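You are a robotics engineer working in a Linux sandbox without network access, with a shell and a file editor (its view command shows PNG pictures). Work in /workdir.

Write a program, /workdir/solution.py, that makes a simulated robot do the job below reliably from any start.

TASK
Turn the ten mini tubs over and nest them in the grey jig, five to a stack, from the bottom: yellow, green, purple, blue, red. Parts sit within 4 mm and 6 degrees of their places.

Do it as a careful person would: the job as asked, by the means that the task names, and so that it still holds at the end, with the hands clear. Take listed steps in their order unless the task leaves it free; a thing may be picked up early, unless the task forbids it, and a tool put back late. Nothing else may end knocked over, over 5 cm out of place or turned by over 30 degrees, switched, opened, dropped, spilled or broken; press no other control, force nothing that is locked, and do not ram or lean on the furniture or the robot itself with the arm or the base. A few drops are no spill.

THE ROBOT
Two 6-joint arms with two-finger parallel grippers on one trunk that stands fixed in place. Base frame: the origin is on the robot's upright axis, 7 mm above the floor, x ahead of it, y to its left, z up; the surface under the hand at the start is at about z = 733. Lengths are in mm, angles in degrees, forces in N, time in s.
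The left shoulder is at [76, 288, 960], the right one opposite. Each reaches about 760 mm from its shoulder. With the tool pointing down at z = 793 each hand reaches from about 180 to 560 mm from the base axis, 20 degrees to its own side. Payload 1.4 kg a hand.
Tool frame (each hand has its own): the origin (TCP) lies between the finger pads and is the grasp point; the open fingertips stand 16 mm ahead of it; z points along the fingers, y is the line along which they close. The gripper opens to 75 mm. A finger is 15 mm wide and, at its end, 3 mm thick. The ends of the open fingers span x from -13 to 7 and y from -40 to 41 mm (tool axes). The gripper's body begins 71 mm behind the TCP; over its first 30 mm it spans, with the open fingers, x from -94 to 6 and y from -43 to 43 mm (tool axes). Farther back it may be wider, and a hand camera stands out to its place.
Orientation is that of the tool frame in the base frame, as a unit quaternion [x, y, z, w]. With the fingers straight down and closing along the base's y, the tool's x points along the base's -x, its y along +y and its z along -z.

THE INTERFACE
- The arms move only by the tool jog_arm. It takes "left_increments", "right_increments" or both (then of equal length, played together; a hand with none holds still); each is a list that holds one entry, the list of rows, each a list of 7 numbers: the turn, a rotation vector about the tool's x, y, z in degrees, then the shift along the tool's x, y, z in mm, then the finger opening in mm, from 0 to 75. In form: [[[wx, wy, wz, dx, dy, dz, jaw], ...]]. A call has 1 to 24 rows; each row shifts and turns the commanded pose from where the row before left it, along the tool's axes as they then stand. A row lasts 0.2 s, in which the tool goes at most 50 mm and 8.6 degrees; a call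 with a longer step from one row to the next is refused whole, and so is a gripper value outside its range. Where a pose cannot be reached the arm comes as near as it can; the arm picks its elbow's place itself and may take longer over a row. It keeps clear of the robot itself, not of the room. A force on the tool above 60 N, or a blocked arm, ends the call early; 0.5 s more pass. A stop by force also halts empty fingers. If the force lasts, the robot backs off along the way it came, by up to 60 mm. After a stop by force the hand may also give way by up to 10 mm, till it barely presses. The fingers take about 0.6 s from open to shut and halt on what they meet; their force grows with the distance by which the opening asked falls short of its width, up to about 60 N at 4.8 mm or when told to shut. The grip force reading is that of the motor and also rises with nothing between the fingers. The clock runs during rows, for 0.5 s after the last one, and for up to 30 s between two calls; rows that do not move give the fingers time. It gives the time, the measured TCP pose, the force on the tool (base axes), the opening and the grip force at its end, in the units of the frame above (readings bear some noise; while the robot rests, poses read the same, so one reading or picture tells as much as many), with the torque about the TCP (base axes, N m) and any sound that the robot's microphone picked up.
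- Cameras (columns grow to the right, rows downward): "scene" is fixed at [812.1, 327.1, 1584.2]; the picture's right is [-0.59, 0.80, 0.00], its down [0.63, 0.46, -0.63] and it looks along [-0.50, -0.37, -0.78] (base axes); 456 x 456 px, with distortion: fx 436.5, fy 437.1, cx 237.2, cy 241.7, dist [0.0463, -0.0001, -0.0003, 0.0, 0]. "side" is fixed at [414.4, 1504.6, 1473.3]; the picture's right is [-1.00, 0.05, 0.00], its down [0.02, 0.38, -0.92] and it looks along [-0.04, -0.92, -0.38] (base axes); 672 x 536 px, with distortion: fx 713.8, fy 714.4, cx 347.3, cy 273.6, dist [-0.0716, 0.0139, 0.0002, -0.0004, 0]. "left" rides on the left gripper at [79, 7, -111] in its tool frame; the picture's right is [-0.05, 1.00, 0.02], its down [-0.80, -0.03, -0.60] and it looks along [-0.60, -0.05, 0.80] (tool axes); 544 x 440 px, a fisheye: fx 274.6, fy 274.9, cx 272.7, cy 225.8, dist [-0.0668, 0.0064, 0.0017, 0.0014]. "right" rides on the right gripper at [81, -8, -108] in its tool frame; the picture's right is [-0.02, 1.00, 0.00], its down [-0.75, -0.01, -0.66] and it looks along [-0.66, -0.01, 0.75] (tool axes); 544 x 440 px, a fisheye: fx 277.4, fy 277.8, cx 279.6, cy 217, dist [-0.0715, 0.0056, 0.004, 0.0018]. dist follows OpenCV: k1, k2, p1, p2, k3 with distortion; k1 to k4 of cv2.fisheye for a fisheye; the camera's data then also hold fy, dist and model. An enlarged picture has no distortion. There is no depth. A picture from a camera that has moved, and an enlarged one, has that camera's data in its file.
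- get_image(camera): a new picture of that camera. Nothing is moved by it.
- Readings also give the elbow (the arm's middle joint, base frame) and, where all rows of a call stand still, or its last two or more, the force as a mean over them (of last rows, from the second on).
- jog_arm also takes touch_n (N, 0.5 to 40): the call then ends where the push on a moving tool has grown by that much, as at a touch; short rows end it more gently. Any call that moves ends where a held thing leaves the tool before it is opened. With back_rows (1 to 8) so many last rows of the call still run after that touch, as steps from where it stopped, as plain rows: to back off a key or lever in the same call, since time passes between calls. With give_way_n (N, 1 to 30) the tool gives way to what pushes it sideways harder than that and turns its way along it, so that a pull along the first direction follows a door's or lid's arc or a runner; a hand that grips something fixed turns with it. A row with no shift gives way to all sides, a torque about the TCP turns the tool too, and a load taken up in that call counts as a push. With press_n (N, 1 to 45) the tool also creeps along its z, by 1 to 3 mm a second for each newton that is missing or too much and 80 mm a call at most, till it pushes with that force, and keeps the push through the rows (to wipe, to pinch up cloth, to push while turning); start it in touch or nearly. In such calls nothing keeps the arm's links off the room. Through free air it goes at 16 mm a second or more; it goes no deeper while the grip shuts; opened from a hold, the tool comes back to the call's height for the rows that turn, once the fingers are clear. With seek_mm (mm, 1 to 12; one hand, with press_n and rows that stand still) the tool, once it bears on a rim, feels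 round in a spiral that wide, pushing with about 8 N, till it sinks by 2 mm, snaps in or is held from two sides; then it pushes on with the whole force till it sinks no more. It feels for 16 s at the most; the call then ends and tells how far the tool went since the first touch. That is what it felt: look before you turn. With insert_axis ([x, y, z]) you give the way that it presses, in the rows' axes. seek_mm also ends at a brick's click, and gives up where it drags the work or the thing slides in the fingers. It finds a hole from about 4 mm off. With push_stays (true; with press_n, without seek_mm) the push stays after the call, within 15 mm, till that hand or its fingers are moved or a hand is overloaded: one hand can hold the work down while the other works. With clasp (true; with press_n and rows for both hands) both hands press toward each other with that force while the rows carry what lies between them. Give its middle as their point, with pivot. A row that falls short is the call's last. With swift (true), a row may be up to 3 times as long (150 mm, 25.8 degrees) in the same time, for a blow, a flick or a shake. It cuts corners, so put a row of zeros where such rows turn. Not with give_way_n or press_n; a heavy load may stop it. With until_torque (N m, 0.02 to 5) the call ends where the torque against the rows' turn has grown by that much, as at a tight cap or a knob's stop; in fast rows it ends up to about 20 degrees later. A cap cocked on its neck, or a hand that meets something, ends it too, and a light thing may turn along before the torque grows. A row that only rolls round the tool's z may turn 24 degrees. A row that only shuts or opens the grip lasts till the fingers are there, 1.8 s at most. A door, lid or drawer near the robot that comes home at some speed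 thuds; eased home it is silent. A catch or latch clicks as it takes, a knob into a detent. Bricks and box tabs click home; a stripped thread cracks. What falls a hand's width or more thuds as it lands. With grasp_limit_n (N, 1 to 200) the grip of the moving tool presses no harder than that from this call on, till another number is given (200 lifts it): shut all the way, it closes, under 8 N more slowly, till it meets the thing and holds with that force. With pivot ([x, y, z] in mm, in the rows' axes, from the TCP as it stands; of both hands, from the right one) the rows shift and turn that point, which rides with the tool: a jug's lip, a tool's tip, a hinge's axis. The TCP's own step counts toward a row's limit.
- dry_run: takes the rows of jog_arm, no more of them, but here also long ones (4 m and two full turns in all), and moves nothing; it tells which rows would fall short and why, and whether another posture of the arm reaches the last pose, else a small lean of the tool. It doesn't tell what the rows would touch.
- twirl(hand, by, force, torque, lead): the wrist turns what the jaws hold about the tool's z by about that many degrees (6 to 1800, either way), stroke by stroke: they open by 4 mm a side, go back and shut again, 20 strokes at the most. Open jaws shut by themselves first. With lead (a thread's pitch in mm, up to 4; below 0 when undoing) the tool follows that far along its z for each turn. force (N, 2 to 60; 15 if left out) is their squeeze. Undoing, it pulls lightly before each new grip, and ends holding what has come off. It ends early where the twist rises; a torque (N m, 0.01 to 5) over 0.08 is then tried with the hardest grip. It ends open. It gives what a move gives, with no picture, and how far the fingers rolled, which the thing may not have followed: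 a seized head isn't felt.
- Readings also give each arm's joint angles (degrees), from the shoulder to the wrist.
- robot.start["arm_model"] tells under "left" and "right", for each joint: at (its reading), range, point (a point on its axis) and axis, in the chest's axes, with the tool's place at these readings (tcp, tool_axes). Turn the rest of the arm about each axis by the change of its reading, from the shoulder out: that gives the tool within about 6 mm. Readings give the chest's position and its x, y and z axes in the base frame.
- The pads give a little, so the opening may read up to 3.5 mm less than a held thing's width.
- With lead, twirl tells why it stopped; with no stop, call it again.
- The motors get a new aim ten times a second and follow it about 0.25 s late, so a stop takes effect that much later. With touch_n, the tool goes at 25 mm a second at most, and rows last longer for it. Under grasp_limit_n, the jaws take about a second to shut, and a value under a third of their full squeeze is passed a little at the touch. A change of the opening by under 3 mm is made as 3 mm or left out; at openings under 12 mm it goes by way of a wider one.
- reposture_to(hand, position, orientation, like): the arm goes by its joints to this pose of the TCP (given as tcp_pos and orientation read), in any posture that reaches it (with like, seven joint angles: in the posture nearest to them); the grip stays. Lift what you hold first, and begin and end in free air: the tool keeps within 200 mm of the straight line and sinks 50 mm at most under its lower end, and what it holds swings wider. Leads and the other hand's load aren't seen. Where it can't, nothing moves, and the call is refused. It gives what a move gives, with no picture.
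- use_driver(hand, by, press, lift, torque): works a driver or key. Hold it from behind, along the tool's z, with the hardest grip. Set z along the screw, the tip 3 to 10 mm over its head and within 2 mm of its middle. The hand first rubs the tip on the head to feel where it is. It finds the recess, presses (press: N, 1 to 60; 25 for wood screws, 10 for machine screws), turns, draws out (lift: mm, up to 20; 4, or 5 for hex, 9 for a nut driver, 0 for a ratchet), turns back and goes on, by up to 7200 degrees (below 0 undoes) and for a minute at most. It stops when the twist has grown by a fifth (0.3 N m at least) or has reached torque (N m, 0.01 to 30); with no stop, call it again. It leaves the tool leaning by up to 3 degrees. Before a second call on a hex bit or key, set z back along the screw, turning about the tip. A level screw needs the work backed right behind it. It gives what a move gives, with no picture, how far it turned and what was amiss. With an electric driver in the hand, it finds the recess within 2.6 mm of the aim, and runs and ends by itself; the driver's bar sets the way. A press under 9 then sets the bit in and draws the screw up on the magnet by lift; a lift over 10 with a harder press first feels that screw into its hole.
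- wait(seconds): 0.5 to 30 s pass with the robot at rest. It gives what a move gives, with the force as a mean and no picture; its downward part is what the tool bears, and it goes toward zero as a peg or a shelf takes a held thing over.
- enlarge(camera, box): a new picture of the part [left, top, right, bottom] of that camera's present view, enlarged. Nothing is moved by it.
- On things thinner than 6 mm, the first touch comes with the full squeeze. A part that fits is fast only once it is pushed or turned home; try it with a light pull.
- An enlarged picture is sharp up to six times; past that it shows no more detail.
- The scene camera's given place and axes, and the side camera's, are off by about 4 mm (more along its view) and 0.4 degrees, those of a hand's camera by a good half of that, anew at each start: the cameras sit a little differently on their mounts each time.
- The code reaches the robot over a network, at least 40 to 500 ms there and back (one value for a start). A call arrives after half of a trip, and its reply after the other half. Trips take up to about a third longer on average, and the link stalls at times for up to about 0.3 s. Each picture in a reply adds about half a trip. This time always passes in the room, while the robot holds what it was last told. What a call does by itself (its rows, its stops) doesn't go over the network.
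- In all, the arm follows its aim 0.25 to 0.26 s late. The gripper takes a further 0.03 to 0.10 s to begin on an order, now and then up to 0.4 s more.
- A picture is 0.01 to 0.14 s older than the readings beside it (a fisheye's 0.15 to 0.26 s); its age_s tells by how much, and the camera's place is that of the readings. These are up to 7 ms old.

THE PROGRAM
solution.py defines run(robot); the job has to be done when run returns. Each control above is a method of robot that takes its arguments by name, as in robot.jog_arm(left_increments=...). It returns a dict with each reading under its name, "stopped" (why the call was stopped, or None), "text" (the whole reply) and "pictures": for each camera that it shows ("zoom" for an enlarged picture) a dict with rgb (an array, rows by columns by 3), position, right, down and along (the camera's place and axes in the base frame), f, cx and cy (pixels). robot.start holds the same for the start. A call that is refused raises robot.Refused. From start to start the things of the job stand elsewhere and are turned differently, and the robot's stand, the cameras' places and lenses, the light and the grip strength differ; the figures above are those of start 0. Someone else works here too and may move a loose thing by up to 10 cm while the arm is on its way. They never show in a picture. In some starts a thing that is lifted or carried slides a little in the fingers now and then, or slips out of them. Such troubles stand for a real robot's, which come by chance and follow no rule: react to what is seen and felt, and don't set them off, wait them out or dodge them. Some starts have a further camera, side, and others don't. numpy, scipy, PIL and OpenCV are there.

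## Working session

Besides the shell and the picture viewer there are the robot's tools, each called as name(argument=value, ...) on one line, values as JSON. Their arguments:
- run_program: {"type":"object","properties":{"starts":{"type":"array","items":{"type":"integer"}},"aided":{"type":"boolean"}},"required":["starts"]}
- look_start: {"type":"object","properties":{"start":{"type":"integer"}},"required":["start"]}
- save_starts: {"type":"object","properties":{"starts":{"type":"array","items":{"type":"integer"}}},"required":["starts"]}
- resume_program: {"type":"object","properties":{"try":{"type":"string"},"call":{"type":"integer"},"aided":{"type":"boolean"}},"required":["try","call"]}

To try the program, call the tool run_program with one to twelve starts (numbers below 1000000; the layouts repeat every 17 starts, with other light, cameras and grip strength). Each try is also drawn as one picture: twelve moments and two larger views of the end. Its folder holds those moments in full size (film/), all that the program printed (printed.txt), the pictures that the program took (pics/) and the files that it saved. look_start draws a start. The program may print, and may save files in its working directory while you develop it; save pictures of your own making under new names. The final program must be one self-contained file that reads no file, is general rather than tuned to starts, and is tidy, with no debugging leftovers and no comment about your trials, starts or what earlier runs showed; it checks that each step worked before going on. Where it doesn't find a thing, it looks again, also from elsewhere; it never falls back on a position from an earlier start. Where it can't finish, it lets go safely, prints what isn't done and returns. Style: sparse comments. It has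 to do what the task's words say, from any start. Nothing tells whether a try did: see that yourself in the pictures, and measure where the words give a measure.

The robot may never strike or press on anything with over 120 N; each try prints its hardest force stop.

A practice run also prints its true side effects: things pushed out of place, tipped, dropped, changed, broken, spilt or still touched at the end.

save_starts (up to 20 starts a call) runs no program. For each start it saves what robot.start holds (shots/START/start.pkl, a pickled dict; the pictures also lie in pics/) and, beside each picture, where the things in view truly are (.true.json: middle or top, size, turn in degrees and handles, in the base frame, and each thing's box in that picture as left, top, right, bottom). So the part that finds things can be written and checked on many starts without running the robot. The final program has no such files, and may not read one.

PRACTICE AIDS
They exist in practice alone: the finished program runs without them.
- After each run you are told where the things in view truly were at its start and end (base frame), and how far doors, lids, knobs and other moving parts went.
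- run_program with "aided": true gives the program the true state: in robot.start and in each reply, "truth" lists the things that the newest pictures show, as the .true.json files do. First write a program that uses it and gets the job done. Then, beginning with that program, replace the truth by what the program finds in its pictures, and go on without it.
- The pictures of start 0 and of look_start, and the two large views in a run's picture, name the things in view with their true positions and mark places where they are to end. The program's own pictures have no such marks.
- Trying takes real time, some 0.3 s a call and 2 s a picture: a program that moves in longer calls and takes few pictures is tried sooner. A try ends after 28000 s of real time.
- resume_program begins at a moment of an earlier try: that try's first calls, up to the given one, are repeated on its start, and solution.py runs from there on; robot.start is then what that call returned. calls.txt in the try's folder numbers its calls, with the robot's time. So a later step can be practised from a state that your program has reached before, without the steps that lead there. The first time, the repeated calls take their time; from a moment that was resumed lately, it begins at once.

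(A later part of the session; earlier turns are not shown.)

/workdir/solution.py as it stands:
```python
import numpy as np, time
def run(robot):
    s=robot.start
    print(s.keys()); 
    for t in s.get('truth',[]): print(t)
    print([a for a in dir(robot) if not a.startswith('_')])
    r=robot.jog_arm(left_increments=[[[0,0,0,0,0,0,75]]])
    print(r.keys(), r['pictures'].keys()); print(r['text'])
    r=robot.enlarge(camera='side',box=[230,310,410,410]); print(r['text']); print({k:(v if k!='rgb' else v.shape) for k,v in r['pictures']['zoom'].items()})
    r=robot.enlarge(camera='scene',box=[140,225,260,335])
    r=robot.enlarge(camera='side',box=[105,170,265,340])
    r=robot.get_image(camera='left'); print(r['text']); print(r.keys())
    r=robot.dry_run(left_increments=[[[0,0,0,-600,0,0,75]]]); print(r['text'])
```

run_program(starts=[0], aided=true)

```text
start 0: the program ran to its end; ended at 3 s after 6 calls; force stops 0; side effects: none; picture: runs/003_start0/film.png
truly, at the start (base frame, mm): 
truly, at the end (base frame, mm): 
dict_keys(['stopped', 'text', 't', 'left_tcp_pos', 'left_orientation', 'left_force', 'left_torque', 'left_opening', 'left_gripper_force', 'left_joint angles', 'left_elbow', 'right_tcp_pos', 'right_orientation', 'right_force', 'right_torque', 'right_opening', 'right_gripper_force', 'right_joint angles', 'right_elbow', 'chest position', 'chest axes', 'truth', 'pictures', 'arm_model'])
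['Refused', 'start']
dict_keys(['stopped', 'text', 't', 'left_tcp_pos', 'left_orientation', 'left_force', 'left_mean force', 'left_torque', 'left_opening', 'left_gripper_force', 'left_joint angles', 'left_elbow', 'right_tcp_pos', 'right_orientation', 'right_force', 'right_mean force', 'right_torque', 'right_opening', 'right_gripper_force', 'right_joint angles', 'right_elbow', "left joints allow a turn about the tool's z of", 'chest position', 'chest axes', 'truth', 'pictures']) dict_keys([])
t: 0.9
left_tcp_pos: [323.8, 78.6, 951.9]
left_orientation: [0.006, 1.0, -0.004, 0.005]
left_force: [-0.2, 0.0, -0.1]
left_mean force: [0.01, 0.19, -0.05]
left_torque: [0.01, -0.01, 0.0]
left_opening: 75.0
left_gripper_force: 0.1
left_joint angles: [35.8, 23.2, 0.0, 82.8, 73.2, 89.9, 35.0]
left_elbow: [161.0, 227.1, 1202.8]
right_tcp_pos: [343.1, -193.7, 976.8]
right_orientation: [-0.005, 1.0, 0.011, 0.004]
right_force: [-0.6, -0.2, -0.4]
right_mean force: [-0.09, -0.24, -0.24]
right_torque: [0.01, 0.02, 0.01]
right_opening: 75.0
right_gripper_force: 0.0
right_joint angles: [17.6, 15.0, 0.0, 88.2, 76.0, 88.9, 17.0]
right_elbow: [143.9, -273.2, 1214.9]
left joints allow a turn about the tool's z of: [160.0, -80.0]
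chest position: [-0.0, 0.1, 960.0]
chest axes: [[1.0, 0.0, 0.0], [0.0, 1.0, 0.0], [0.0, 0.0, 1.0]]
3.72 times; it has an f, cx and cy of its own
{'position': array([ 414.4, 1504.6, 1473.3]), 'right': array([-0.9989,  0.0462,  0.    ]), 'down': array([ 0.0177,  0.3817, -0.9241]), 'along': array([-0.0427, -0.9231, -0.3821]), 'f': 2653.9, 'cx': 437.9, 'cy': -53.4, 'age_s': 0.064, 'rgb': (538, 672, 3)}
taken
dict_keys(['stopped', 'text', 'taken', 'truth', 'pictures'])
left hand would fall short: row 1 (row 1: joint 4 at its end (1 is at the shoulder); short by 500.0 mm and 0.0 degrees; no clear posture reaches the last pose from here)
```

```bash
cd /workdir; ls runs/003_start0 runs/003_start0/*/; cat runs/003_start0/calls.txt; python3 -c "
from PIL import Image
import glob
f=sorted(glob.glob('runs/003_start0/pics/*zoom*.png')); print(f)
ims=[Image.open(x) for x in f]; print([i.size for i in ims])
W=Image.new('RGB',(sum(i.size[0] for i in ims),max(i.size[1] for i in ims)))
x=0
for im in ims: W.paste(im,(x,0)); x+=im.size[0]
W.save('pics/m.png')
"
```

```text
runs/003_start0:
calls.txt
film
film.png
pics
printed.txt
solution.py

runs/003_start0/film/:
00_0s.png
01_0s.png
02_0s.png
03_0s.png
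04_0s.png
05_0s.png
06_3s.png
07_3s.png
08_3s.png
09_3s.png
10_3s.png
11_3s.png

runs/003_start0/pics/:
000_left.json
000_left.png
000_right.json
000_right.png
000_scene.json
000_scene.png
000_side.json
000_side.png
002_zoom.json
002_zoom.png
003_zoom.json
003_zoom.png
004_zoom.json
004_zoom.png
005_left.json
005_left.png
1 0.9 s jog_arm
2 1.1 s enlarge
3 1.5 s enlarge
4 1.9 s enlarge
5 2.2 s get_image
6 2.6 s dry_run
['runs/003_start0/pics/002_zoom.png', 'runs/003_start0/pics/003_zoom.png', 'runs/003_start0/pics/004_zoom.png']
[(672, 538), (456, 456), (672, 538)]
```

View /workdir/pics/m.png

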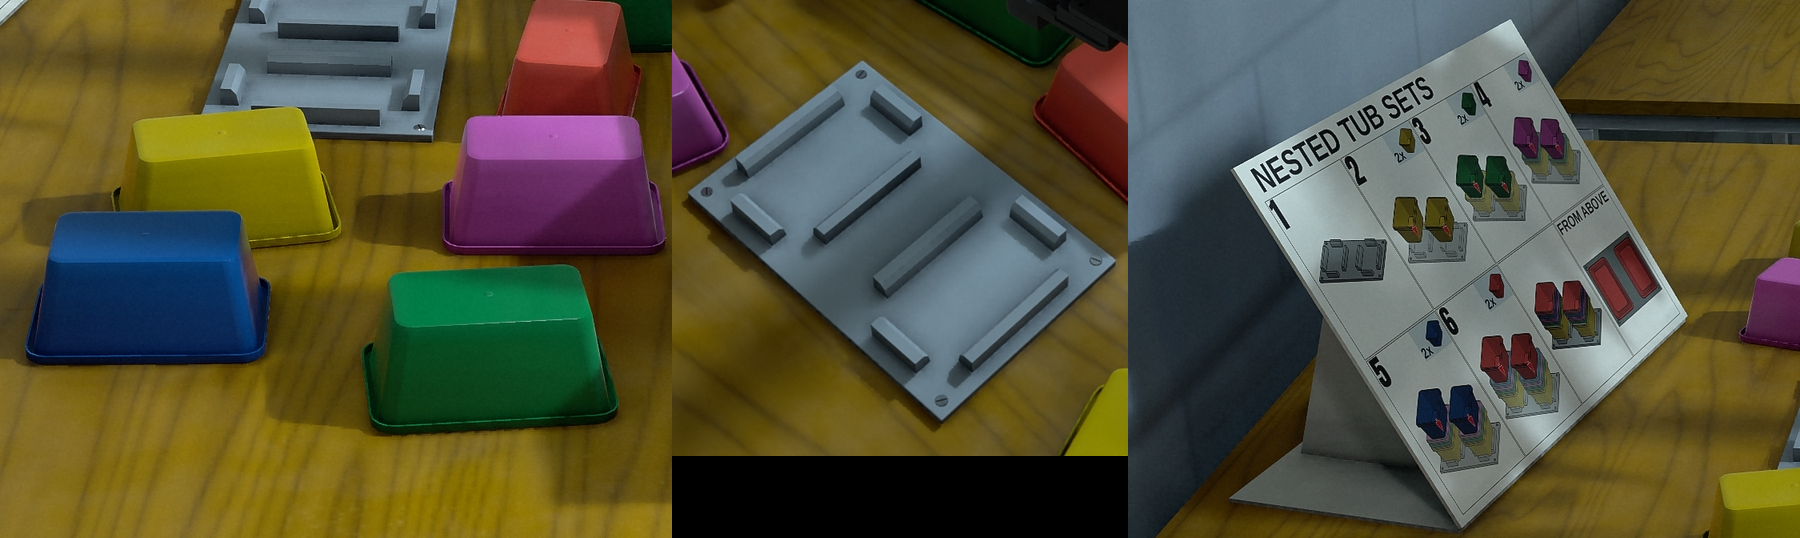

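View /workdir/pics/m2.png

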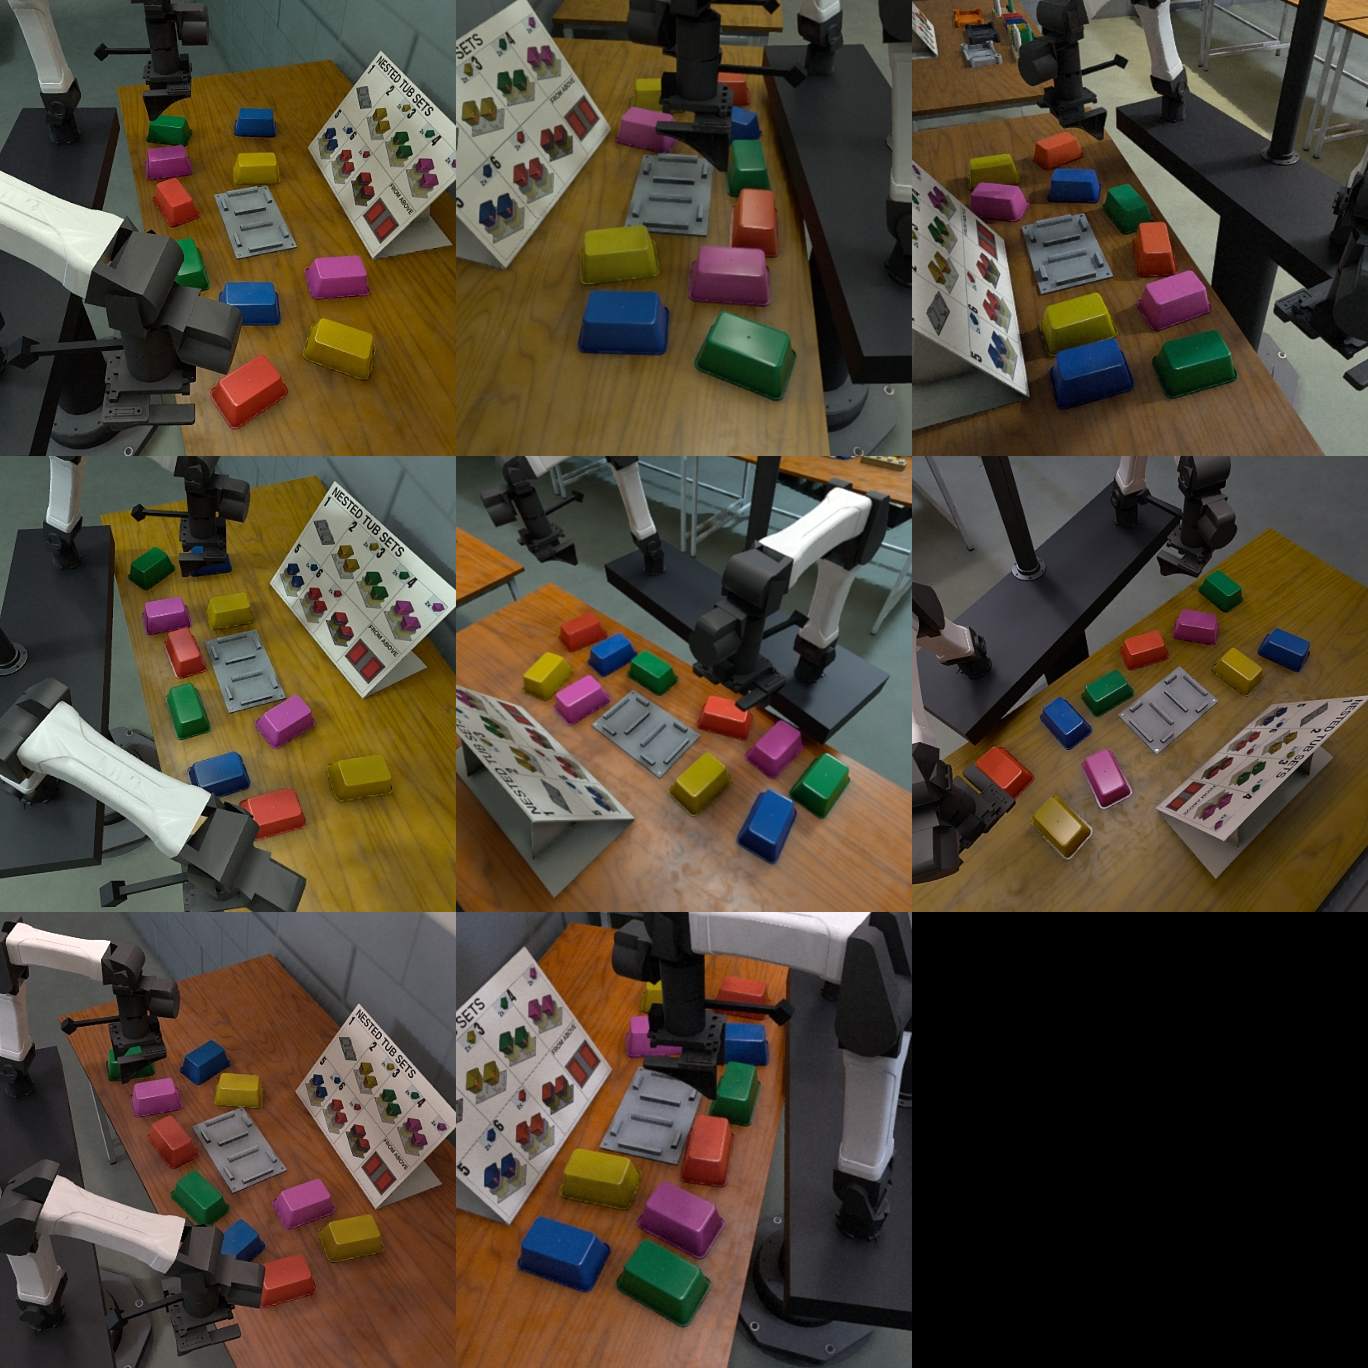

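```bash
cd /workdir; python3 -c "
import pickle, json
for s in range(17):
    d=pickle.load(open(f'shots/{s}/start.pkl','rb'))
    p=d['pictures']
    print(s,d['left_tcp_pos'],d['right_tcp_pos'],p['scene']['position'],p['scene']['f'],p['side']['position'],p['left']['f'])
print(json.load(open('shots/7/pics/000_scene.true.json'))['things'][0])
"
```

```text
0 [323.7, 78.6, 951.9] [343.0, -193.8, 976.8] [ 812.1  327.1 1584.2] 436.5 [ 414.4 1504.6 1473.3] 274.6
1 [348.2, 186.7, 964.2] [262.0, -455.7, 962.6] [ 927.5  429.7 1617.1] 420.4 [ -75.1 1067.  1340.2] 274.0
2 [279.3, 433.1, 959.3] [332.7, -214.0, 984.0] [ 367.8  668.7 1575.5] 539.3 [   8.5 -945.2 1128.9] 302.6
3 [322.6, 229.1, 956.2] [276.1, -438.7, 951.5] [  12.1 -266.4 1700.4] 381.8 [ 314.4  923.6 1155.4] 283.5
4 [319.3, 227.5, 946.7] [327.2, -78.0, 946.9] [ 288.9 -743.8 1447.8] 485.5 [ -60.9 1155.7 1310.3] 281.8
5 [329.5, 221.4, 992.2] [290.5, -407.0, 963.0] [  36.4  708.1 1529.7] 400.5 [-132.9 1650.9 1260.5] 306.0
6 [338.6, 207.6, 949.9] [262.3, -73.7, 1007.8] [ 377.3 -774.2 1430.8] 478.3 [  120.5 -1545.2  1544. ] 292.8
7 [312.0, 114.6, 960.6] [310.0, -117.4, 988.3] [  -32.3 -1050.4  1600.1] 627.8 [ 103.6  813.2 1134.1] 298.1
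8 [283.4, 175.4, 1027.1] [279.8, -426.2, 962.6] [ 639.   514.9 1646. ] 399.8 [  107.8 -2106.3  1344. ] 286.2
9 [282.0, 277.7, 957.5] [295.2, -398.9, 955.0] [ 416.8 -655.6 1526.4] 462.2 [ 102.5  980.2 1093.1] 292.3
10 [307.2, 135.1, 957.8] [315.5, -108.2, 958.7] [ 387.6  774.6 1402.1] 513.5 [  98.6 1568.5 1428.5] 286.4
11 [332.2, 516.0, 957.2] [350.5, -181.3, 954.2] [ 768.8  725.4 1457.6] 496.7 [ -71.5  833.2 1171.4] 304.0
12 [358.7, 171.0, 953.7] [328.9, -520.0, 954.0] [ 365.4 -615.  1675.6] 443.9 [ 597.2 -945.5 1090.7] 290.7
13 [319.0, 319.2, 1014.9] [305.3, -376.6, 976.6] [ 729.1  595.5 1577.4] 394.0 [  73.1  937.6 1208.5] 298.3
14 [305.1, 128.9, 977.6] [305.0, -548.6, 958.8] [ 661.4 -520.3 1676. ] 415.6 [ 146.6  801.6 1090.5] 274.3
15 [302.4, 142.6, 1016.4] [280.6, -432.4, 954.1] [ 250.9 -795.6 1908.7] 583.7 [ -73.1  833.3 1108.5] 297.3
16 [295.4, 158.2, 1013.7] [281.6, -424.3, 955.3] [ 272.5  752.6 1552.5] 521.3 [ -49.7 1237.6 1264.4] 303.2
{'name': 'mini tub', 'centre': [577.0, 140.0, 771.0], 'size': [133.0, 88.0, 57.0], 'yaw': -19.0, 'tilt': 180, 'foot_top_z': [742.0, 800.0], 'box': [224, 152, 279, 189]}
```

```bash
mkdir -p /workdir/dev; cd /workdir/dev; cat > base0.py <<'EOF'
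import numpy as np, cv2, pickle, time
from scipy.spatial.transform import Rotation as Rot
def pose(R=None,p=(0,0,0)):
    T=np.eye(4)
    if R is not None: T[:3,:3]=R
    T[:3,3]=p
    return T
def rv(v): return Rot.from_rotvec(np.radians(v)).as_matrix()
def rvec(R): return np.degrees(Rot.from_matrix(R).as_rotvec())
inv=np.linalg.inv
DOWN=np.diag([-1.,1,-1])
def down(yaw=0): return rv([0,0,yaw])@DOWN
def tcp(r,h): return pose(Rot.from_quat(r[h+'_orientation']).as_matrix(),r[h+'_tcp_pos'])
def rows(A,B,jaw,n=None,mm=35,deg=7.5):
    w=rvec(A[:3,:3].T@B[:3,:3]); d=B[:3,3]-A[:3,3]
    if n is None: n=max(1,int(np.ceil(max(np.linalg.norm(d)/mm,np.linalg.norm(w)/deg))))
    out=[];R=A[:3,:3]
    for i in range(n):
        out.append([*(w/n),*(R.T@d/n),jaw]); R=R@rv(w/n)
    return [[float(x) for x in r] for r in out]
np.set_printoptions(precision=1,suppress=True,linewidth=200)
EOF
cat base0.py > ../solution.py; cat >> ../solution.py <<'EOF'
def run(robot):
    r=robot.start
    log=[]
    cmd={h:tcp(r,h) for h in ('left','right')}
    def go(h,T,jaw=75,**k):
        nonlocal r
        before=tcp(r,h); c0=cmd[h]
        rs=rows(cmd[h],T,jaw)
        for i in range(0,len(rs),24):
            r=robot.jog_arm(**{h+'_increments':[rs[i:i+24]]},**k)
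        cmd[h]=T
        M=tcp(r,h); alt=before@inv(c0)@T
        print(h,r['t'],r['stopped'],'err',M[:3,3]-T[:3,3],rvec(M[:3,:3]@T[:3,:3].T),'alt',M[:3,3]-alt[:3,3],rvec(M[:3,:3]@alt[:3,:3].T),r[h+'_force'],r[h+'_joint angles'])
    def pic(h):
        p=robot.get_image(camera=h)['pictures'][h]; log.append((h,{k:v for k,v in r.items() if k!='pictures'},p))
    for h,s in (('left',1),('right',-1)):
        for x,y,z,yaw in ((400,200,1000,0),(400,200,1000,0),(459,198,880,-16),(300,300,900,0),(300,100,900,-60),(400,40,950,0),(500,300,950,20),(350,350,1000,0)):
            go(h,pose(down(yaw*s),(x,y*s,z)))
            pic(h)
        for i in range(6):
            go(h,pose(down(0),(350+i*1.0,350*s,1000+i)))
    pickle.dump(log,open('log.pkl','wb'))
EOF
```

```text
(no output)
```

run_program(starts=[4], aided=true)

```text
start 4: the program ran to its end; ended at 35 s after 44 calls; force stops 0; side effects: none; picture: runs/004_start4/film.png
truly, at the start (base frame, mm): mini tub middle [459.0, 198.0, 757.0], turned -16.0 degrees; mini tub middle [460.0, -316.0, 757.0], turned -10.0 degrees; mini tub middle [243.0, -46.0, 757.0], turned -87.0 degrees; mini tub middle [255.0, 382.0, 757.0], turned -18.0 degrees; mini tub middle [286.0, 243.0, 757.0], turned 13.0 degrees; mini tub middle [389.0, -176.0, 757.0], turned -1.0 degrees; mini tub middle [241.0, -195.0, 757.0], turned -3.0 degrees; mini tub middle [484.0, 363.0, 757.0], turned -9.0 degrees; mini tub middle [238.0, 105.0, 757.0], turned -95.0 degrees; mini tub middle [285.0, -375.0, 757.0], turned -24.0 degrees; leaflet middle [661.0, -13.0, 873.0], turned -94.0 degrees
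truly, at the end (base frame, mm): mini tub middle [459.0, 198.0, 757.0], turned -16.0 degrees; mini tub middle [460.0, -316.0, 757.0], turned -10.0 degrees; mini tub middle [243.0, -46.0, 757.0], turned -87.0 degrees; mini tub middle [255.0, 382.0, 757.0], turned -18.0 degrees; mini tub middle [286.0, 243.0, 757.0], turned 13.0 degrees; mini tub middle [389.0, -176.0, 757.0], turned -1.0 degrees; mini tub middle [241.0, -195.0, 757.0], turned -3.0 degrees; mini tub middle [484.0, 363.0, 757.0], turned -9.0 degrees; mini tub middle [238.0, 105.0, 757.0], turned -95.0 degrees; mini tub middle [285.0, -375.0, 757.0], turned -24.0 degrees; leaflet middle [661.0, -13.0, 873.0], turned -94.0 degrees
 ] [0. 0. 0.] [2.0, -0.6, 1.1] [19.1, 4.0, 0.0, 105.6, 70.0, 90.2, -52.9]
left 15.2 None err [ -33.1 -103.1  -46.7] [  0.2  -0.2 -72.2] alt [-0.9  1.  -0.8] [ 0.1  0.1 -0.2] [0.9, 0.2, -1.0] [19.2, 4.0, 0.0, 105.6, 70.2, 90.2, -52.9]
left 16.0 None err [ -34.9 -102.9  -47.5] [  0.1   0.  -72. ] alt [-1.1  1.2 -0.8] [0.  0.3 0.2] [0.1, 0.2, -1.6] [19.2, 4.0, 0.0, 105.6, 70.4, 90.2, -52.9]
right 17.6 None err [1.2 0.2 2.5] [-0.5 -2.2 -0.9] alt [1.1 0.1 2.5] [-0.5 -2.2 -0.9] [-5.8, -1.7, -2.4] [14.9, 27.5, 0.0, 64.7, 85.8, 91.0, 15.8]
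right 18.5 None err [-1.1  0.   2.5] [-0.6 -1.4 -0.5] alt [-2.3 -0.2  0. ] [-0.1  0.8  0.5] [-4.8, -1.1, -3.0] [14.9, 27.8, 0.0, 64.5, 86.5, 90.8, 15.4]
right 20.0 None err [-6.   0.1  8.1] [-1.1  0.3 -1.3] alt [-7.8  1.8  4.2] [-0.5  1.7 -0.9] [0.0, -0.8, 1.3] [14.9, 43.4, 0.0, 65.8, 71.4, 90.9, 0.2]
right 21.8 None err [-3.4 -0.2 -1.6] [-0.8  1.9  0.5] alt [  4.7  -4.3 -12.5] [0.3 1.7 1.7] [2.4, 1.1, 1.4] [0.5, 6.9, 0.0, 116.6, 58.5, 90.8, 0.2]
right 24.1 None err [0.5 0.9 0.7] [ 0.9 -1.5 -1.7] alt [5.5 1.1 5.1] [ 1.6 -3.4 -2.2] [-2.3, -3.0, -1.4] [42.3, 18.9, 0.0, 100.4, 59.0, 90.3, -16.0]
right 26.3 None err [2.  1.7 4.2] [ 1.3 -2.5  2.6] alt [1.1 4.5 0. ] [ 0.3 -1.1  4.3] [-6.3, -3.5, -2.9] [34.5, 45.6, 0.0, 46.3, 85.2, 90.4, 31.9]
right 28.4 None err [-16.6  40.    3.7] [-0.6 -2.   2.2] alt [-30.5  33.4   0.5] [-1.8  0.5 -0.5] [-5.9, 0.2, -2.5] [3.5, 46.4, 0.0, 45.2, 86.4, 90.7, 21.3]
right 30.0 None err [-14.1  36.3  -1.5] [-0.7  0.7  1.6] alt [ 2.2  1.5 -0.5] [-0.1  2.7 -0.6] [3.0, 1.6, 1.6] [-1.8, 11.2, 0.0, 88.2, 81.3, 90.8, -3.4]
right 30.9 None err [-14.5  35.4  -2.1] [-0.7  0.9  2.7] alt [-0.4 -0.9 -0.6] [0.  0.2 1.1] [3.7, -0.2, 1.4] [-1.8, 11.2, 0.0, 88.3, 81.3, 90.8, -4.5]
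right 31.7 None err [-15.5  35.4  -3.2] [-0.7  0.9  2.7] alt [-1.  -0.1 -1.1] [0. 0. 0.] [2.0, -0.1, 1.2] [-1.8, 11.2, 0.0, 88.3, 81.3, 90.8, -4.5]
right 32.5 None err [-16.6  35.4  -4.2] [-0.7  0.9  2.7] alt [-1.1 -0.1 -1. ] [0. 0. 0.] [0.4, -0.7, 0.2] [-1.8, 11.2, 0.0, 88.3, 81.3, 90.8, -4.5]
right 33.3 None err [-17.7  35.4  -5.2] [-0.7  1.   2.7] alt [-1.1 -0.1 -1. ] [-0.   0.1 -0. ] [0.2, 1.0, -1.2] [-1.8, 11.2, 0.0, 88.3, 81.3, 90.8, -4.5]
right 34.1 None err [-18.9  35.5  -6.2] [-0.7  1.   2.7] alt [-1.2  0.  -1. ] [0. 0. 0.] [-2.8, 0.1, -1.6] [-1.8, 11.3, 0.0, 88.3, 81.4, 90.8, -4.5]
right 34.8 None err [-18.3  35.4  -5.7] [-0.8  0.6  2.7] alt [ 0.6 -0.2  0.5] [-0.1 -0.5  0. ] [-2.3, 0.0, -1.9] [-1.8, 11.3, 0.0, 87.9, 81.4, 90.8, -4.5]
```

```bash
cd /workdir; head -12 runs/004_start4/printed.txt; python3 -c "
import pickle
L=pickle.load(open('runs/004_start4/log.pkl','rb'))
for i in (2,3,4,5,6,14): 
    print(i,[l for l in L[i][1]['text'].split('\n') if not l.startswith(('left_','right_','chest'))], [k for k in L[i][1] if not k.startswith(('left_','right_','chest'))])
"
cat > dev/mont.py <<'EOF'
import sys
from PIL import Image
def mont(files,out='/workdir/pics/m.png',cols=3,scale=1.0):
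    ims=[(Image.open(x) if isinstance(x,str) else Image.fromarray(x)).convert('RGB') for x in files]
    if scale!=1: ims=[i.resize((int(i.size[0]*scale),int(i.size[1]*scale)),Image.LANCZOS) for i in ims]
    w=max(i.size[0] for i in ims);h=max(i.size[1] for i in ims)
    cols=min(cols,len(ims))
    W=Image.new('RGB',(w*cols,h*((len(ims)+cols-1)//cols)))
    for i,im in enumerate(ims): W.paste(im,(w*(i%cols),h*(i//cols)))
    W.save(out)
if __name__=='__main__':
    mont(sys.argv[3:],cols=int(sys.argv[1]),scale=float(sys.argv[2]))
EOF
ls runs/004_start4/pics/*.png; python3 dev/mont.py 2 1 runs/004_start4/pics/00[26]_left.png
```

```text
left 1.2 None err [7.5 2.8 2.6] [-0.6 -3.1 -0.3] alt [7.5 2.8 2.6] [-0.6 -3.1 -0.3] [-4.1, 2.2, -2.3] [14.0, 27.9, 0.0, 64.1, 84.9, 90.1, 13.7]
left 2.0 None err [0.1 4.6 2.7] [-0.1 -1.1 -0.3] alt [-7.4  1.8  0.1] [0.5 1.9 0. ] [-4.4, 1.3, -1.6] [14.0, 28.0, 0.0, 64.1, 86.8, 90.1, 13.8]
left 3.7 None err [-5.5  2.4  6.5] [0.4 0.6 1.4] alt [-8.  -1.6  2.6] [0.5 1.8 1.8] [-2.0, 1.7, 0.7] [14.3, 43.6, 0.0, 66.0, 71.2, 90.2, -0.3]
left 5.5 None err [ 1.  -1.3 -2. ] [0.5 1.3 0.2] alt [  8.7   0.4 -11. ] [ 0.   0.6 -1.2] [3.0, -1.3, -0.1] [0.4, 7.2, 0.0, 116.2, 57.9, 90.4, 0.6]
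left 7.8 None err [ 0.5 -0.8  0.9] [-1.1 -1.1  1.7] alt [-1.3  0.5  4.5] [-1.6 -2.3  1.5] [-2.7, 3.1, -0.7] [42.0, 19.0, 0.0, 100.2, 59.3, 89.9, -16.2]
left 8.8 None err [-87.9  49.1 -41.8] [ -0.5  -1.4 -54. ] alt [-89.2  45.9 -45.7] [  1.1  -1.  -55.7] [-3.5, 2.3, 0.1] [41.5, 22.0, 0.0, 94.5, 62.0, 89.9, -12.5]
left 9.7 None err [-188.7 -210.4  -41.8] [ -0.2  -1.4 -73.9] alt [-269.9  -71.4   -3.5] [  0.4  -0.2 -19.9] [-2.1, 1.7, -0.1] [41.5, 22.0, 0.0, 94.5, 62.2, 89.9, -12.3]
left 11.3 None err [ -26.8 -104.   -42.7] [  0.5  -1.1 -69.8] alt [ 6.2 -2.4  1.7] [ 0.7 -0.1  4.1] [2.5, -1.3, 1.2] [19.0, 4.0, 0.0, 105.5, 69.3, 90.2, -50.8]
left 12.2 None err [ -27.  -102.6  -42.9] [  0.4  -0.7 -71.9] alt [-0.2  1.4 -0.2] [ 0.1  0.3 -2.1] [2.1, -1.3, 0.6] [18.9, 4.0, 0.0, 105.7, 69.6, 90.1, -52.9]
left 12.9 None err [ -28.5 -102.5  -43.9] [  0.4  -0.6 -71.9] alt [-0.8  1.  -1. ] [0.1 0.1 0. ] [1.8, -1.7, 0.4] [18.9, 4.0, 0.0, 105.6, 69.7, 90.1, -52.9]
left 13.7 None err [ -30.5 -102.8  -44.9] [  0.2  -0.4 -72. ] alt [-1.3  0.6 -1. ] [ 0.   0.3 -0.2] [0.6, -1.3, 0.7] [19.1, 4.0, 0.0, 105.6, 70.0, 90.1, -53.0]
left 14.5 None err [ -31.5 -103.1  -45.9] [  0.2  -0.4 -72. ] alt [-0.3  0.7 -1. ] [0. 0. 0.] [2.0, -0.6, 1.1] [19.1, 4.0, 0.0, 105.6, 70.0, 90.2, -52.9]
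2 ['t: 3.7', "left joints allow a turn about the tool's z of: [120.0, -120.0]"] ['stopped', 'text', 't', "left joints allow a turn about the tool's z of", 'truth']
3 ['t: 5.5', "left joints allow a turn about the tool's z of: [120.0, -120.0]"] ['stopped', 'text', 't', "left joints allow a turn about the tool's z of", 'truth']
4 ['t: 7.8', "left joints allow a turn about the tool's z of: [100.0, -140.0]"] ['stopped', 'text', 't', "left joints allow a turn about the tool's z of", 'truth']
5 ['t: 8.8', 'left hand out of reach, approached as far as the arm can: row 2 (row 2: the arm would meet the other arm; short by 16.0 mm and 8.0 degrees)', "left joints allow a turn about the tool's z of: [110.0, -130.0]"] ['stopped', 'text', 't', 'left hand out of reach, approached as far as the arm can', "left joints allow a turn about the tool's z of", 'truth']
6 ['t: 9.7', 'left hand out of reach, approached as far as the arm can: row 1 (row 1: the arm would meet the other arm; short by 34.0 mm and 3.0 degrees)', "left joints allow a turn about the tool's z of: [110.0, -130.0]"] ['stopped', 'text', 't', 'left hand out of reach, approached as far as the arm can', "left joints allow a turn about the tool's z of", 'truth']
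14 ['t: 28.4', 'right hand out of reach, approached as far as the arm can: row 7 (row 7: joint 4 at its end (1 is at the shoulder); short by 12.0 mm and 1.0 degrees)', "right joints allow a turn about the tool's z of: [100.0, -140.0]"] ['stopped', 'text', 't', 'right hand out of reach, approached as far as the arm can', "right joints allow a turn about the tool's z of", 'truth']
runs/004_start4/pics/000_left.png
runs/004_start4/pics/000_right.png
runs/004_start4/pics/000_scene.png
runs/004_start4/pics/000_side.png
runs/004_start4/pics/002_left.png
runs/004_start4/pics/004_left.png
runs/004_start4/pics/006_left.png
runs/004_start4/pics/009_left.png
runs/004_start4/pics/011_left.png
runs/004_start4/pics/013_left.png
runs/004_start4/pics/015_left.png
runs/004_start4/pics/018_left.png
runs/004_start4/pics/027_right.png
runs/004_start4/pics/029_right.png
runs/004_start4/pics/031_right.png
runs/004_start4/pics/033_right.png
runs/004_start4/pics/036_right.png
runs/004_start4/pics/038_right.png
runs/004_start4/pics/040_right.png
runs/004_start4/pics/043_right.png
```

View /workdir/pics/m.png

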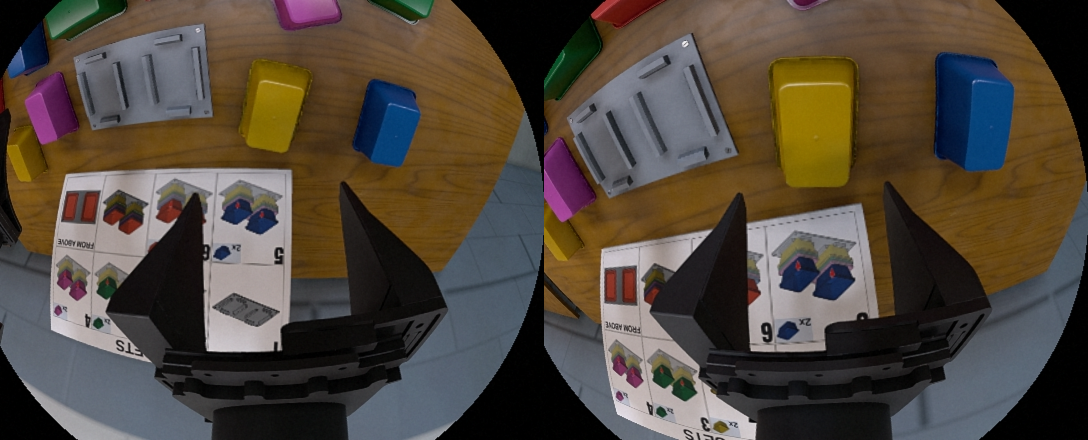

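```bash
cd /workdir/dev; cat > t1.py <<'EOF'
import pickle,cv2,numpy as np
from mont import mont
out=[]
for s,c in ((0,'right'),(14,'right'),(12,'right'),(8,'right'),(2,'right'),(5,'right')):
    im=pickle.load(open(f'../shots/{s}/start.pkl','rb'))['pictures'][c]['rgb'][:290]
    f=cv2.GaussianBlur(im.astype(np.float32),(0,0),1.0)
    u=f[...,1]/(f[...,0]+f[...,1]+1); v=f[...,2]/(f.sum(2)+1)
    hsv=cv2.cvtColor(f/255,cv2.COLOR_RGB2HSV); h=(hsv[...,0]+20)%360
    g=lambda x:np.dstack([np.clip(x,0,255).astype(np.uint8)]*3)
    out+=[im,g(h*3),g(v*700)]
mont(out,cols=3,scale=0.85)
EOF
python3 t1.py
```

```text
(no output)
```

View /workdir/pics/m.png

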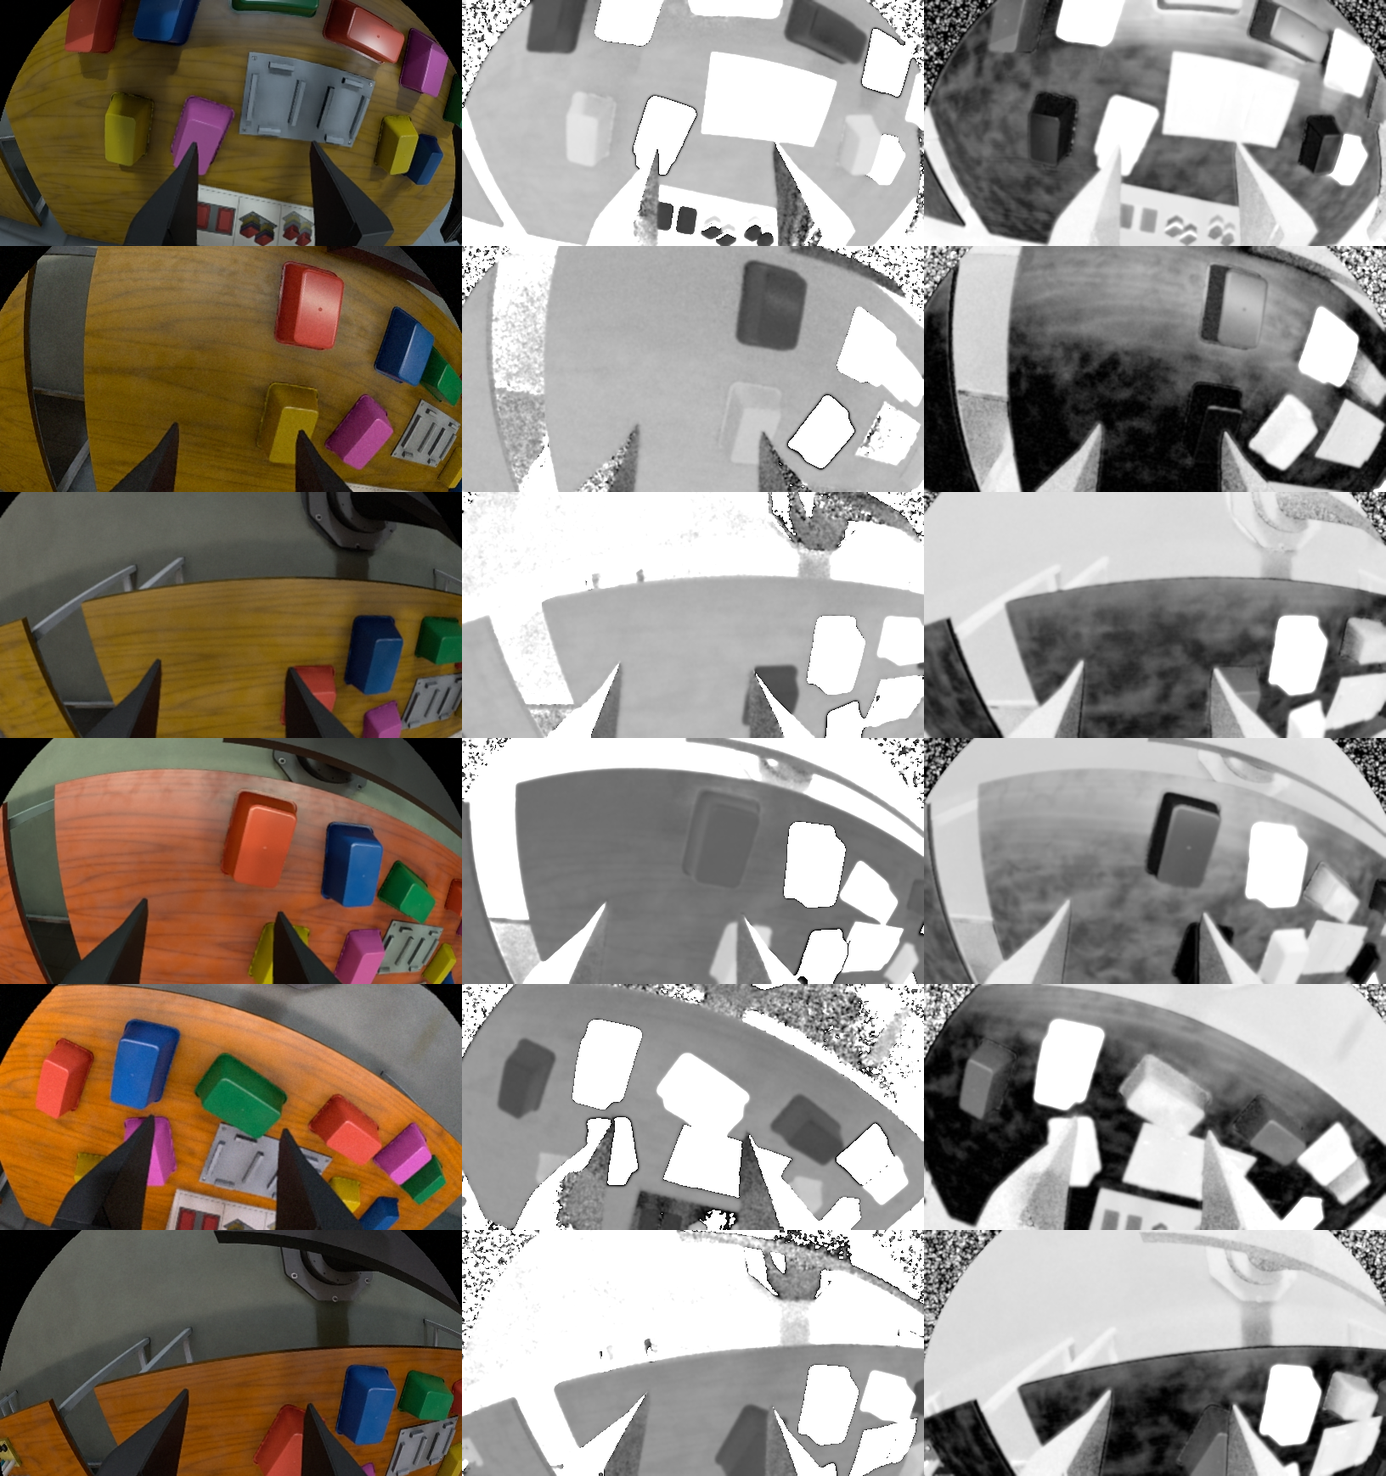

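```bash
cd /workdir/dev; cat > kin0.py <<'EOF'
class Chain:
    def __init__(s,start,h):
        m=start['arm_model'][h]; k=[0,1,3,4,5,6]; s.k=k
        s.base=pose(np.array(start['chest axes']).T,start['chest position'])
        s.q0=np.array(m['at'])[k]; s.lim=np.array(m['range'])[k]; s.pt=np.array(m['point'])[k]
        ax=np.array(m['axis'])[k]; s.ax=ax/np.linalg.norm(ax,axis=1)[:,None]
        s.T0=pose(Rot.from_matrix(np.array(m['tool_axes']).T).as_matrix(),m['tcp'])
    def fk(s,q,full=False):
        Rs=rv(s.ax*(np.asarray(q)-s.q0)[:,None]); T=s.base; P=[];A=[]
        for R,p,a in zip(Rs,s.pt,s.ax):
            P.append(T[:3,:3]@p+T[:3,3]);A.append(T[:3,:3]@a)
            T=T@pose(R,p-R@p)
        T=T@s.T0
        return (T,np.array(P),np.array(A)) if full else T
    def ik(s,G,q):
        q=np.array(q,float)
        for i in range(60):
            T,P,A=s.fk(q,True)
            e=np.r_[G[:3,3]-T[:3,3],200*np.radians(rvec(G[:3,:3]@T[:3,:3].T))]
            if np.linalg.norm(e)<0.05: return q
            J=np.vstack([np.cross(A,T[:3,3]-P).T,200*A.T])
            d=np.degrees(np.linalg.solve(J.T@J+25*np.eye(6),J.T@e))
            q+=d*min(1,25/np.abs(d).max())
        return None
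    def margin(s,q): return -99 if q is None else np.minimum(q-s.lim[:,0],s.lim[:,1]-q).min()
EOF
cat > t2.py <<'EOF'
exec(open('base0.py').read());exec(open('kin0.py').read())
st=pickle.load(open('../shots/4/start.pkl','rb'))
C={h:Chain(st,h) for h in ('left','right')}
L=pickle.load(open('../runs/004_start4/log.pkl','rb'))
for h,r,p in L[::3]:
    T=C[h].fk(np.array(r[h+'_joint angles'])[C[h].k]);M=tcp(r,h); print(h,T[:3,3]-M[:3,3],rvec(T[:3,:3]@M[:3,:3].T))
c=C['left']
T,P,A=c.fk([0,0,90,90,90,0],True); print(T,P,A,sep='\n')
# left hand pointing to -y, turned by phi toward +x, pitched down by th, rolled
for x in (280,340,400):
  for z in (930,1000,1080):
    for phi,th in ((0,0),(0,30),(0,-30)):
        o=[]
        for roll in (0,90,180,270):
            R=rv([0,0,phi])@rv([th,0,0])@rv([-90,0,0])@DOWN@rv([0,0,roll])
            q=c.ik(pose(R,(x,20,z)),[10,20,110,-30,90,0]); o.append(f'{c.margin(q):4.0f} {np.round(q).astype(int) if q is not None else None}')
        print(x,z,phi,th,*o,sep=' | ')
EOF
python3 t2.py
```

```text
left [ 0.2 -0.1 -0.1] [-0.1  0.1  0. ]
left [ 0.3  0.1 -0. ] [-0.  0. -0.]
left [-0.1  0.1 -0.2] [0.  0.  0.1]
right [-0.2 -0.3 -0.1] [ 0.1  0.  -0.1]
right [-0.   0.3  0.2] [ 0.1  0.1 -0. ]
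right [-0.3  0.   0. ] [-0.1  0.1 -0. ]
[[  -1.     0.     0.   281.1]
 [   0.     1.     0.   299.8]
 [  -0.     0.    -1.  1043.8]
 [   0.     0.     0.     1. ]]
[[  60.   299.9  919.2]
 [  80.   299.9  960.1]
 [  80.   299.8 1224.1]
 [ 325.   299.8 1284.1]
 [ 364.6  299.9 1210.1]
 [ 325.   299.9 1174.8]]
[[ 0.  0. -1.]
 [ 0.  1.  0.]
 [ 0.  1.  0.]
 [ 0.  1.  0.]
 [ 1. -0.  0.]
 [-0. -0.  1.]]
280 | 930 | 0 | 0 |   -6 [ 23  34 149 -94  23  90] |    3 [ 27  16 159 -85  27   0] |  -23 [  33   33  167 -111   33  -90] |  -62 [  27   49  155 -114   27  180]
280 | 930 | 0 | 30 |   38 [ 27   6 134   1  40  46] |   38 [ 36  -5 137   3  45 -35] |   -5 [  38  -11  153   -8   47 -123] |  -18 [ 27   4 149 -11  40 136]
280 | 930 | 0 | -30 |  -72 [  27   72  126 -160   40  134] |  -80 [  27   65  142 -168   40   44] |  -84 [  38   76  143 -172   47  -57] |  -75 [  36   81  127 -163   45 -145]
280 | 1000 | 0 | 0 |   15 [ 23  14 149 -73  23  90] |   21 [ 27  -5 154 -59  27   0] |    8 [ 33   0 167 -76  33 -90] |  -62 [ 27  23 159 -92  27 180]
280 | 1000 | 0 | 30 |   38 [ 27  -2 125  19  40  46] |   43 [ 36 -11 125  20  45 -35] |   -5 [  38  -21  141   13   47 -123] |  -18 [ 27  -9 141  10  40 136]
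280 | 1000 | 0 | -30 |  -64 [  27   55  135 -152   40  134] |  -68 [  27   44  150 -156   40   44] |  -75 [  38   56  154 -163   47  -57] |  -69 [  36   64  139 -157   45 -145]
280 | 1080 | 0 | 0 |   21 [ 23  -3 142 -49  23  90] |   25 [ 27 -18 142 -34  27   0] |   19 [ 33 -23 156 -43  33 -90] |  -62 [ 27  -3 155 -62  27 180]
280 | 1080 | 0 | 30 |   38 [ 27  -5 109  37  40  46] |   43 [ 36 -11 107  39  45 -35] |   -5 [  38  -23  124   32   47 -123] |  -18 [ 27 -15 126  30  40 136]
280 | 1080 | 0 | -30 |  -49 [  27   35  140 -137   40  134] |  -45 [  27   19  152 -133   40   44] |  -52 [  38   26  160 -140   47  -57] |  -55 [  36   42  147 -143   45 -145]
340 | 930 | 0 | 0 |    4 [ 19  38 136 -84  19  90] |    9 [ 22  23 146 -79  22   0] |  -10 [ 26  33 155 -98  26 -90] |  -62 [  22   48  143 -101   22  180]
340 | 930 | 0 | 30 |   35 [ 23  17 119   9  37  40] |   39 [ 29   6 125   9  41 -42] |  -13 [  30    1  141   -2   41 -131] |  -11 [ 22  14 135  -2  37 129]
340 | 930 | 0 | -30 |  -64 [  23   74  112 -152   37  140] |  -72 [  22   64  129 -160   37   51] |  -76 [  30   73  132 -164   41  -49] |  -67 [  29   80  115 -155   41 -138]
340 | 1000 | 0 | 0 |   17 [ 19  23 135 -68  19  90] |   20 [ 22   7 142 -59  22   0] |   13 [ 26  10 155 -75  26 -90] |  -62 [ 22  28 146 -84  22 180]
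340 | 1000 | 0 | 30 |   35 [ 23  11 110  25  37  40] |   39 [ 29   1 113  25  41 -42] |  -13 [  30   -7  130   16   41 -131] |  -11 [ 22   4 127  16  37 129]
340 | 1000 | 0 | -30 |  -57 [  23   58  120 -145   37  140] |  -61 [  22   47  136 -149   37   51] |  -67 [  30   55  142 -155   41  -49] |  -62 [  29   64  126 -150   41 -138]
340 | 1080 | 0 | 0 |   17 [ 19   9 129 -48  19  90] |   20 [ 22  -5 132 -37  22   0] |   24 [ 26  -9 147 -48  26 -90] |  -62 [ 22   8 143 -61  22 180]
340 | 1080 | 0 | 30 |   35 [23  8 95 43 37 40] |   39 [ 29   1  95  43  41 -42] |  -13 [  30  -11  114   35   41 -131] |  -11 [ 22  -2 114  35  37 129]
340 | 1080 | 0 | -30 |  -44 [  23   41  125 -132   37  140] |  -44 [  22   27  138 -132   37   51] |  -50 [  30   32  147 -138   41  -49] |  -50 [  29   45  133 -138   41 -138]
400 | 930 | 0 | 0 |   13 [ 16  44 121 -75  16  90] |   16 [ 18  30 132 -72  18   0] |   -0 [ 21  36 142 -88  21 -90] |  -62 [ 18  50 130 -89  18 180]
400 | 930 | 0 | 30 |   33 [ 19  28 102  19  35  35] |   36 [ 25  18 110  17  38 -47] |  -19 [  25   12  127    5   38 -137] |   -6 [ 19  24 119   8  35 124]
400 | 930 | 0 | -30 |  -54 [  19   77   95 -142   35  145] |  -63 [  19   67  113 -151   35   56] |  -68 [  25   73  119 -156   38  -43] |  -58 [  25   82  100 -146   38 -133]
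400 | 1000 | 0 | 0 |   14 [ 16  31 120 -61  16  90] |   16 [ 18  17 129 -56  18   0] |   18 [ 21  19 142 -70  21 -90] |  -62 [ 18  34 132 -76  18 180]
400 | 1000 | 0 | 30 |   33 [19 23 93 34 35 35] |   36 [ 25  13  98  32  38 -47] |  -19 [  25    5  117   22   38 -137] |   -6 [ 19  16 112  23  35 124]
400 | 1000 | 0 | -30 |  -49 [  19   64  103 -137   35  145] |  -55 [  19   52  120 -143   35   56] |  -60 [  25   57  128 -148   38  -43] |  -54 [  25   67  111 -142   38 -133]
400 | 1080 | 0 | 0 |   14 [ 16  20 115 -44  16  90] |   16 [ 18   7 120 -37  18   0] |   19 [ 21   3 135 -48  21 -90] |  -62 [ 18  18 129 -58  18 180]
400 | 1080 | 0 | 30 |   33 [19 22 77 51 35 35] |   36 [ 25  14  80  50  38 -47] |  -19 [  25    2  102   40   38 -137] |   -6 [ 19  11  99  41  35 124]
400 | 1080 | 0 | -30 |  -39 [  19   49  108 -127   35  145] |  -41 [  19   36  122 -129   35   56] |  -47 [  25   38  132 -135   38  -43] |  -45 [  25   51  118 -133   38 -133]
```

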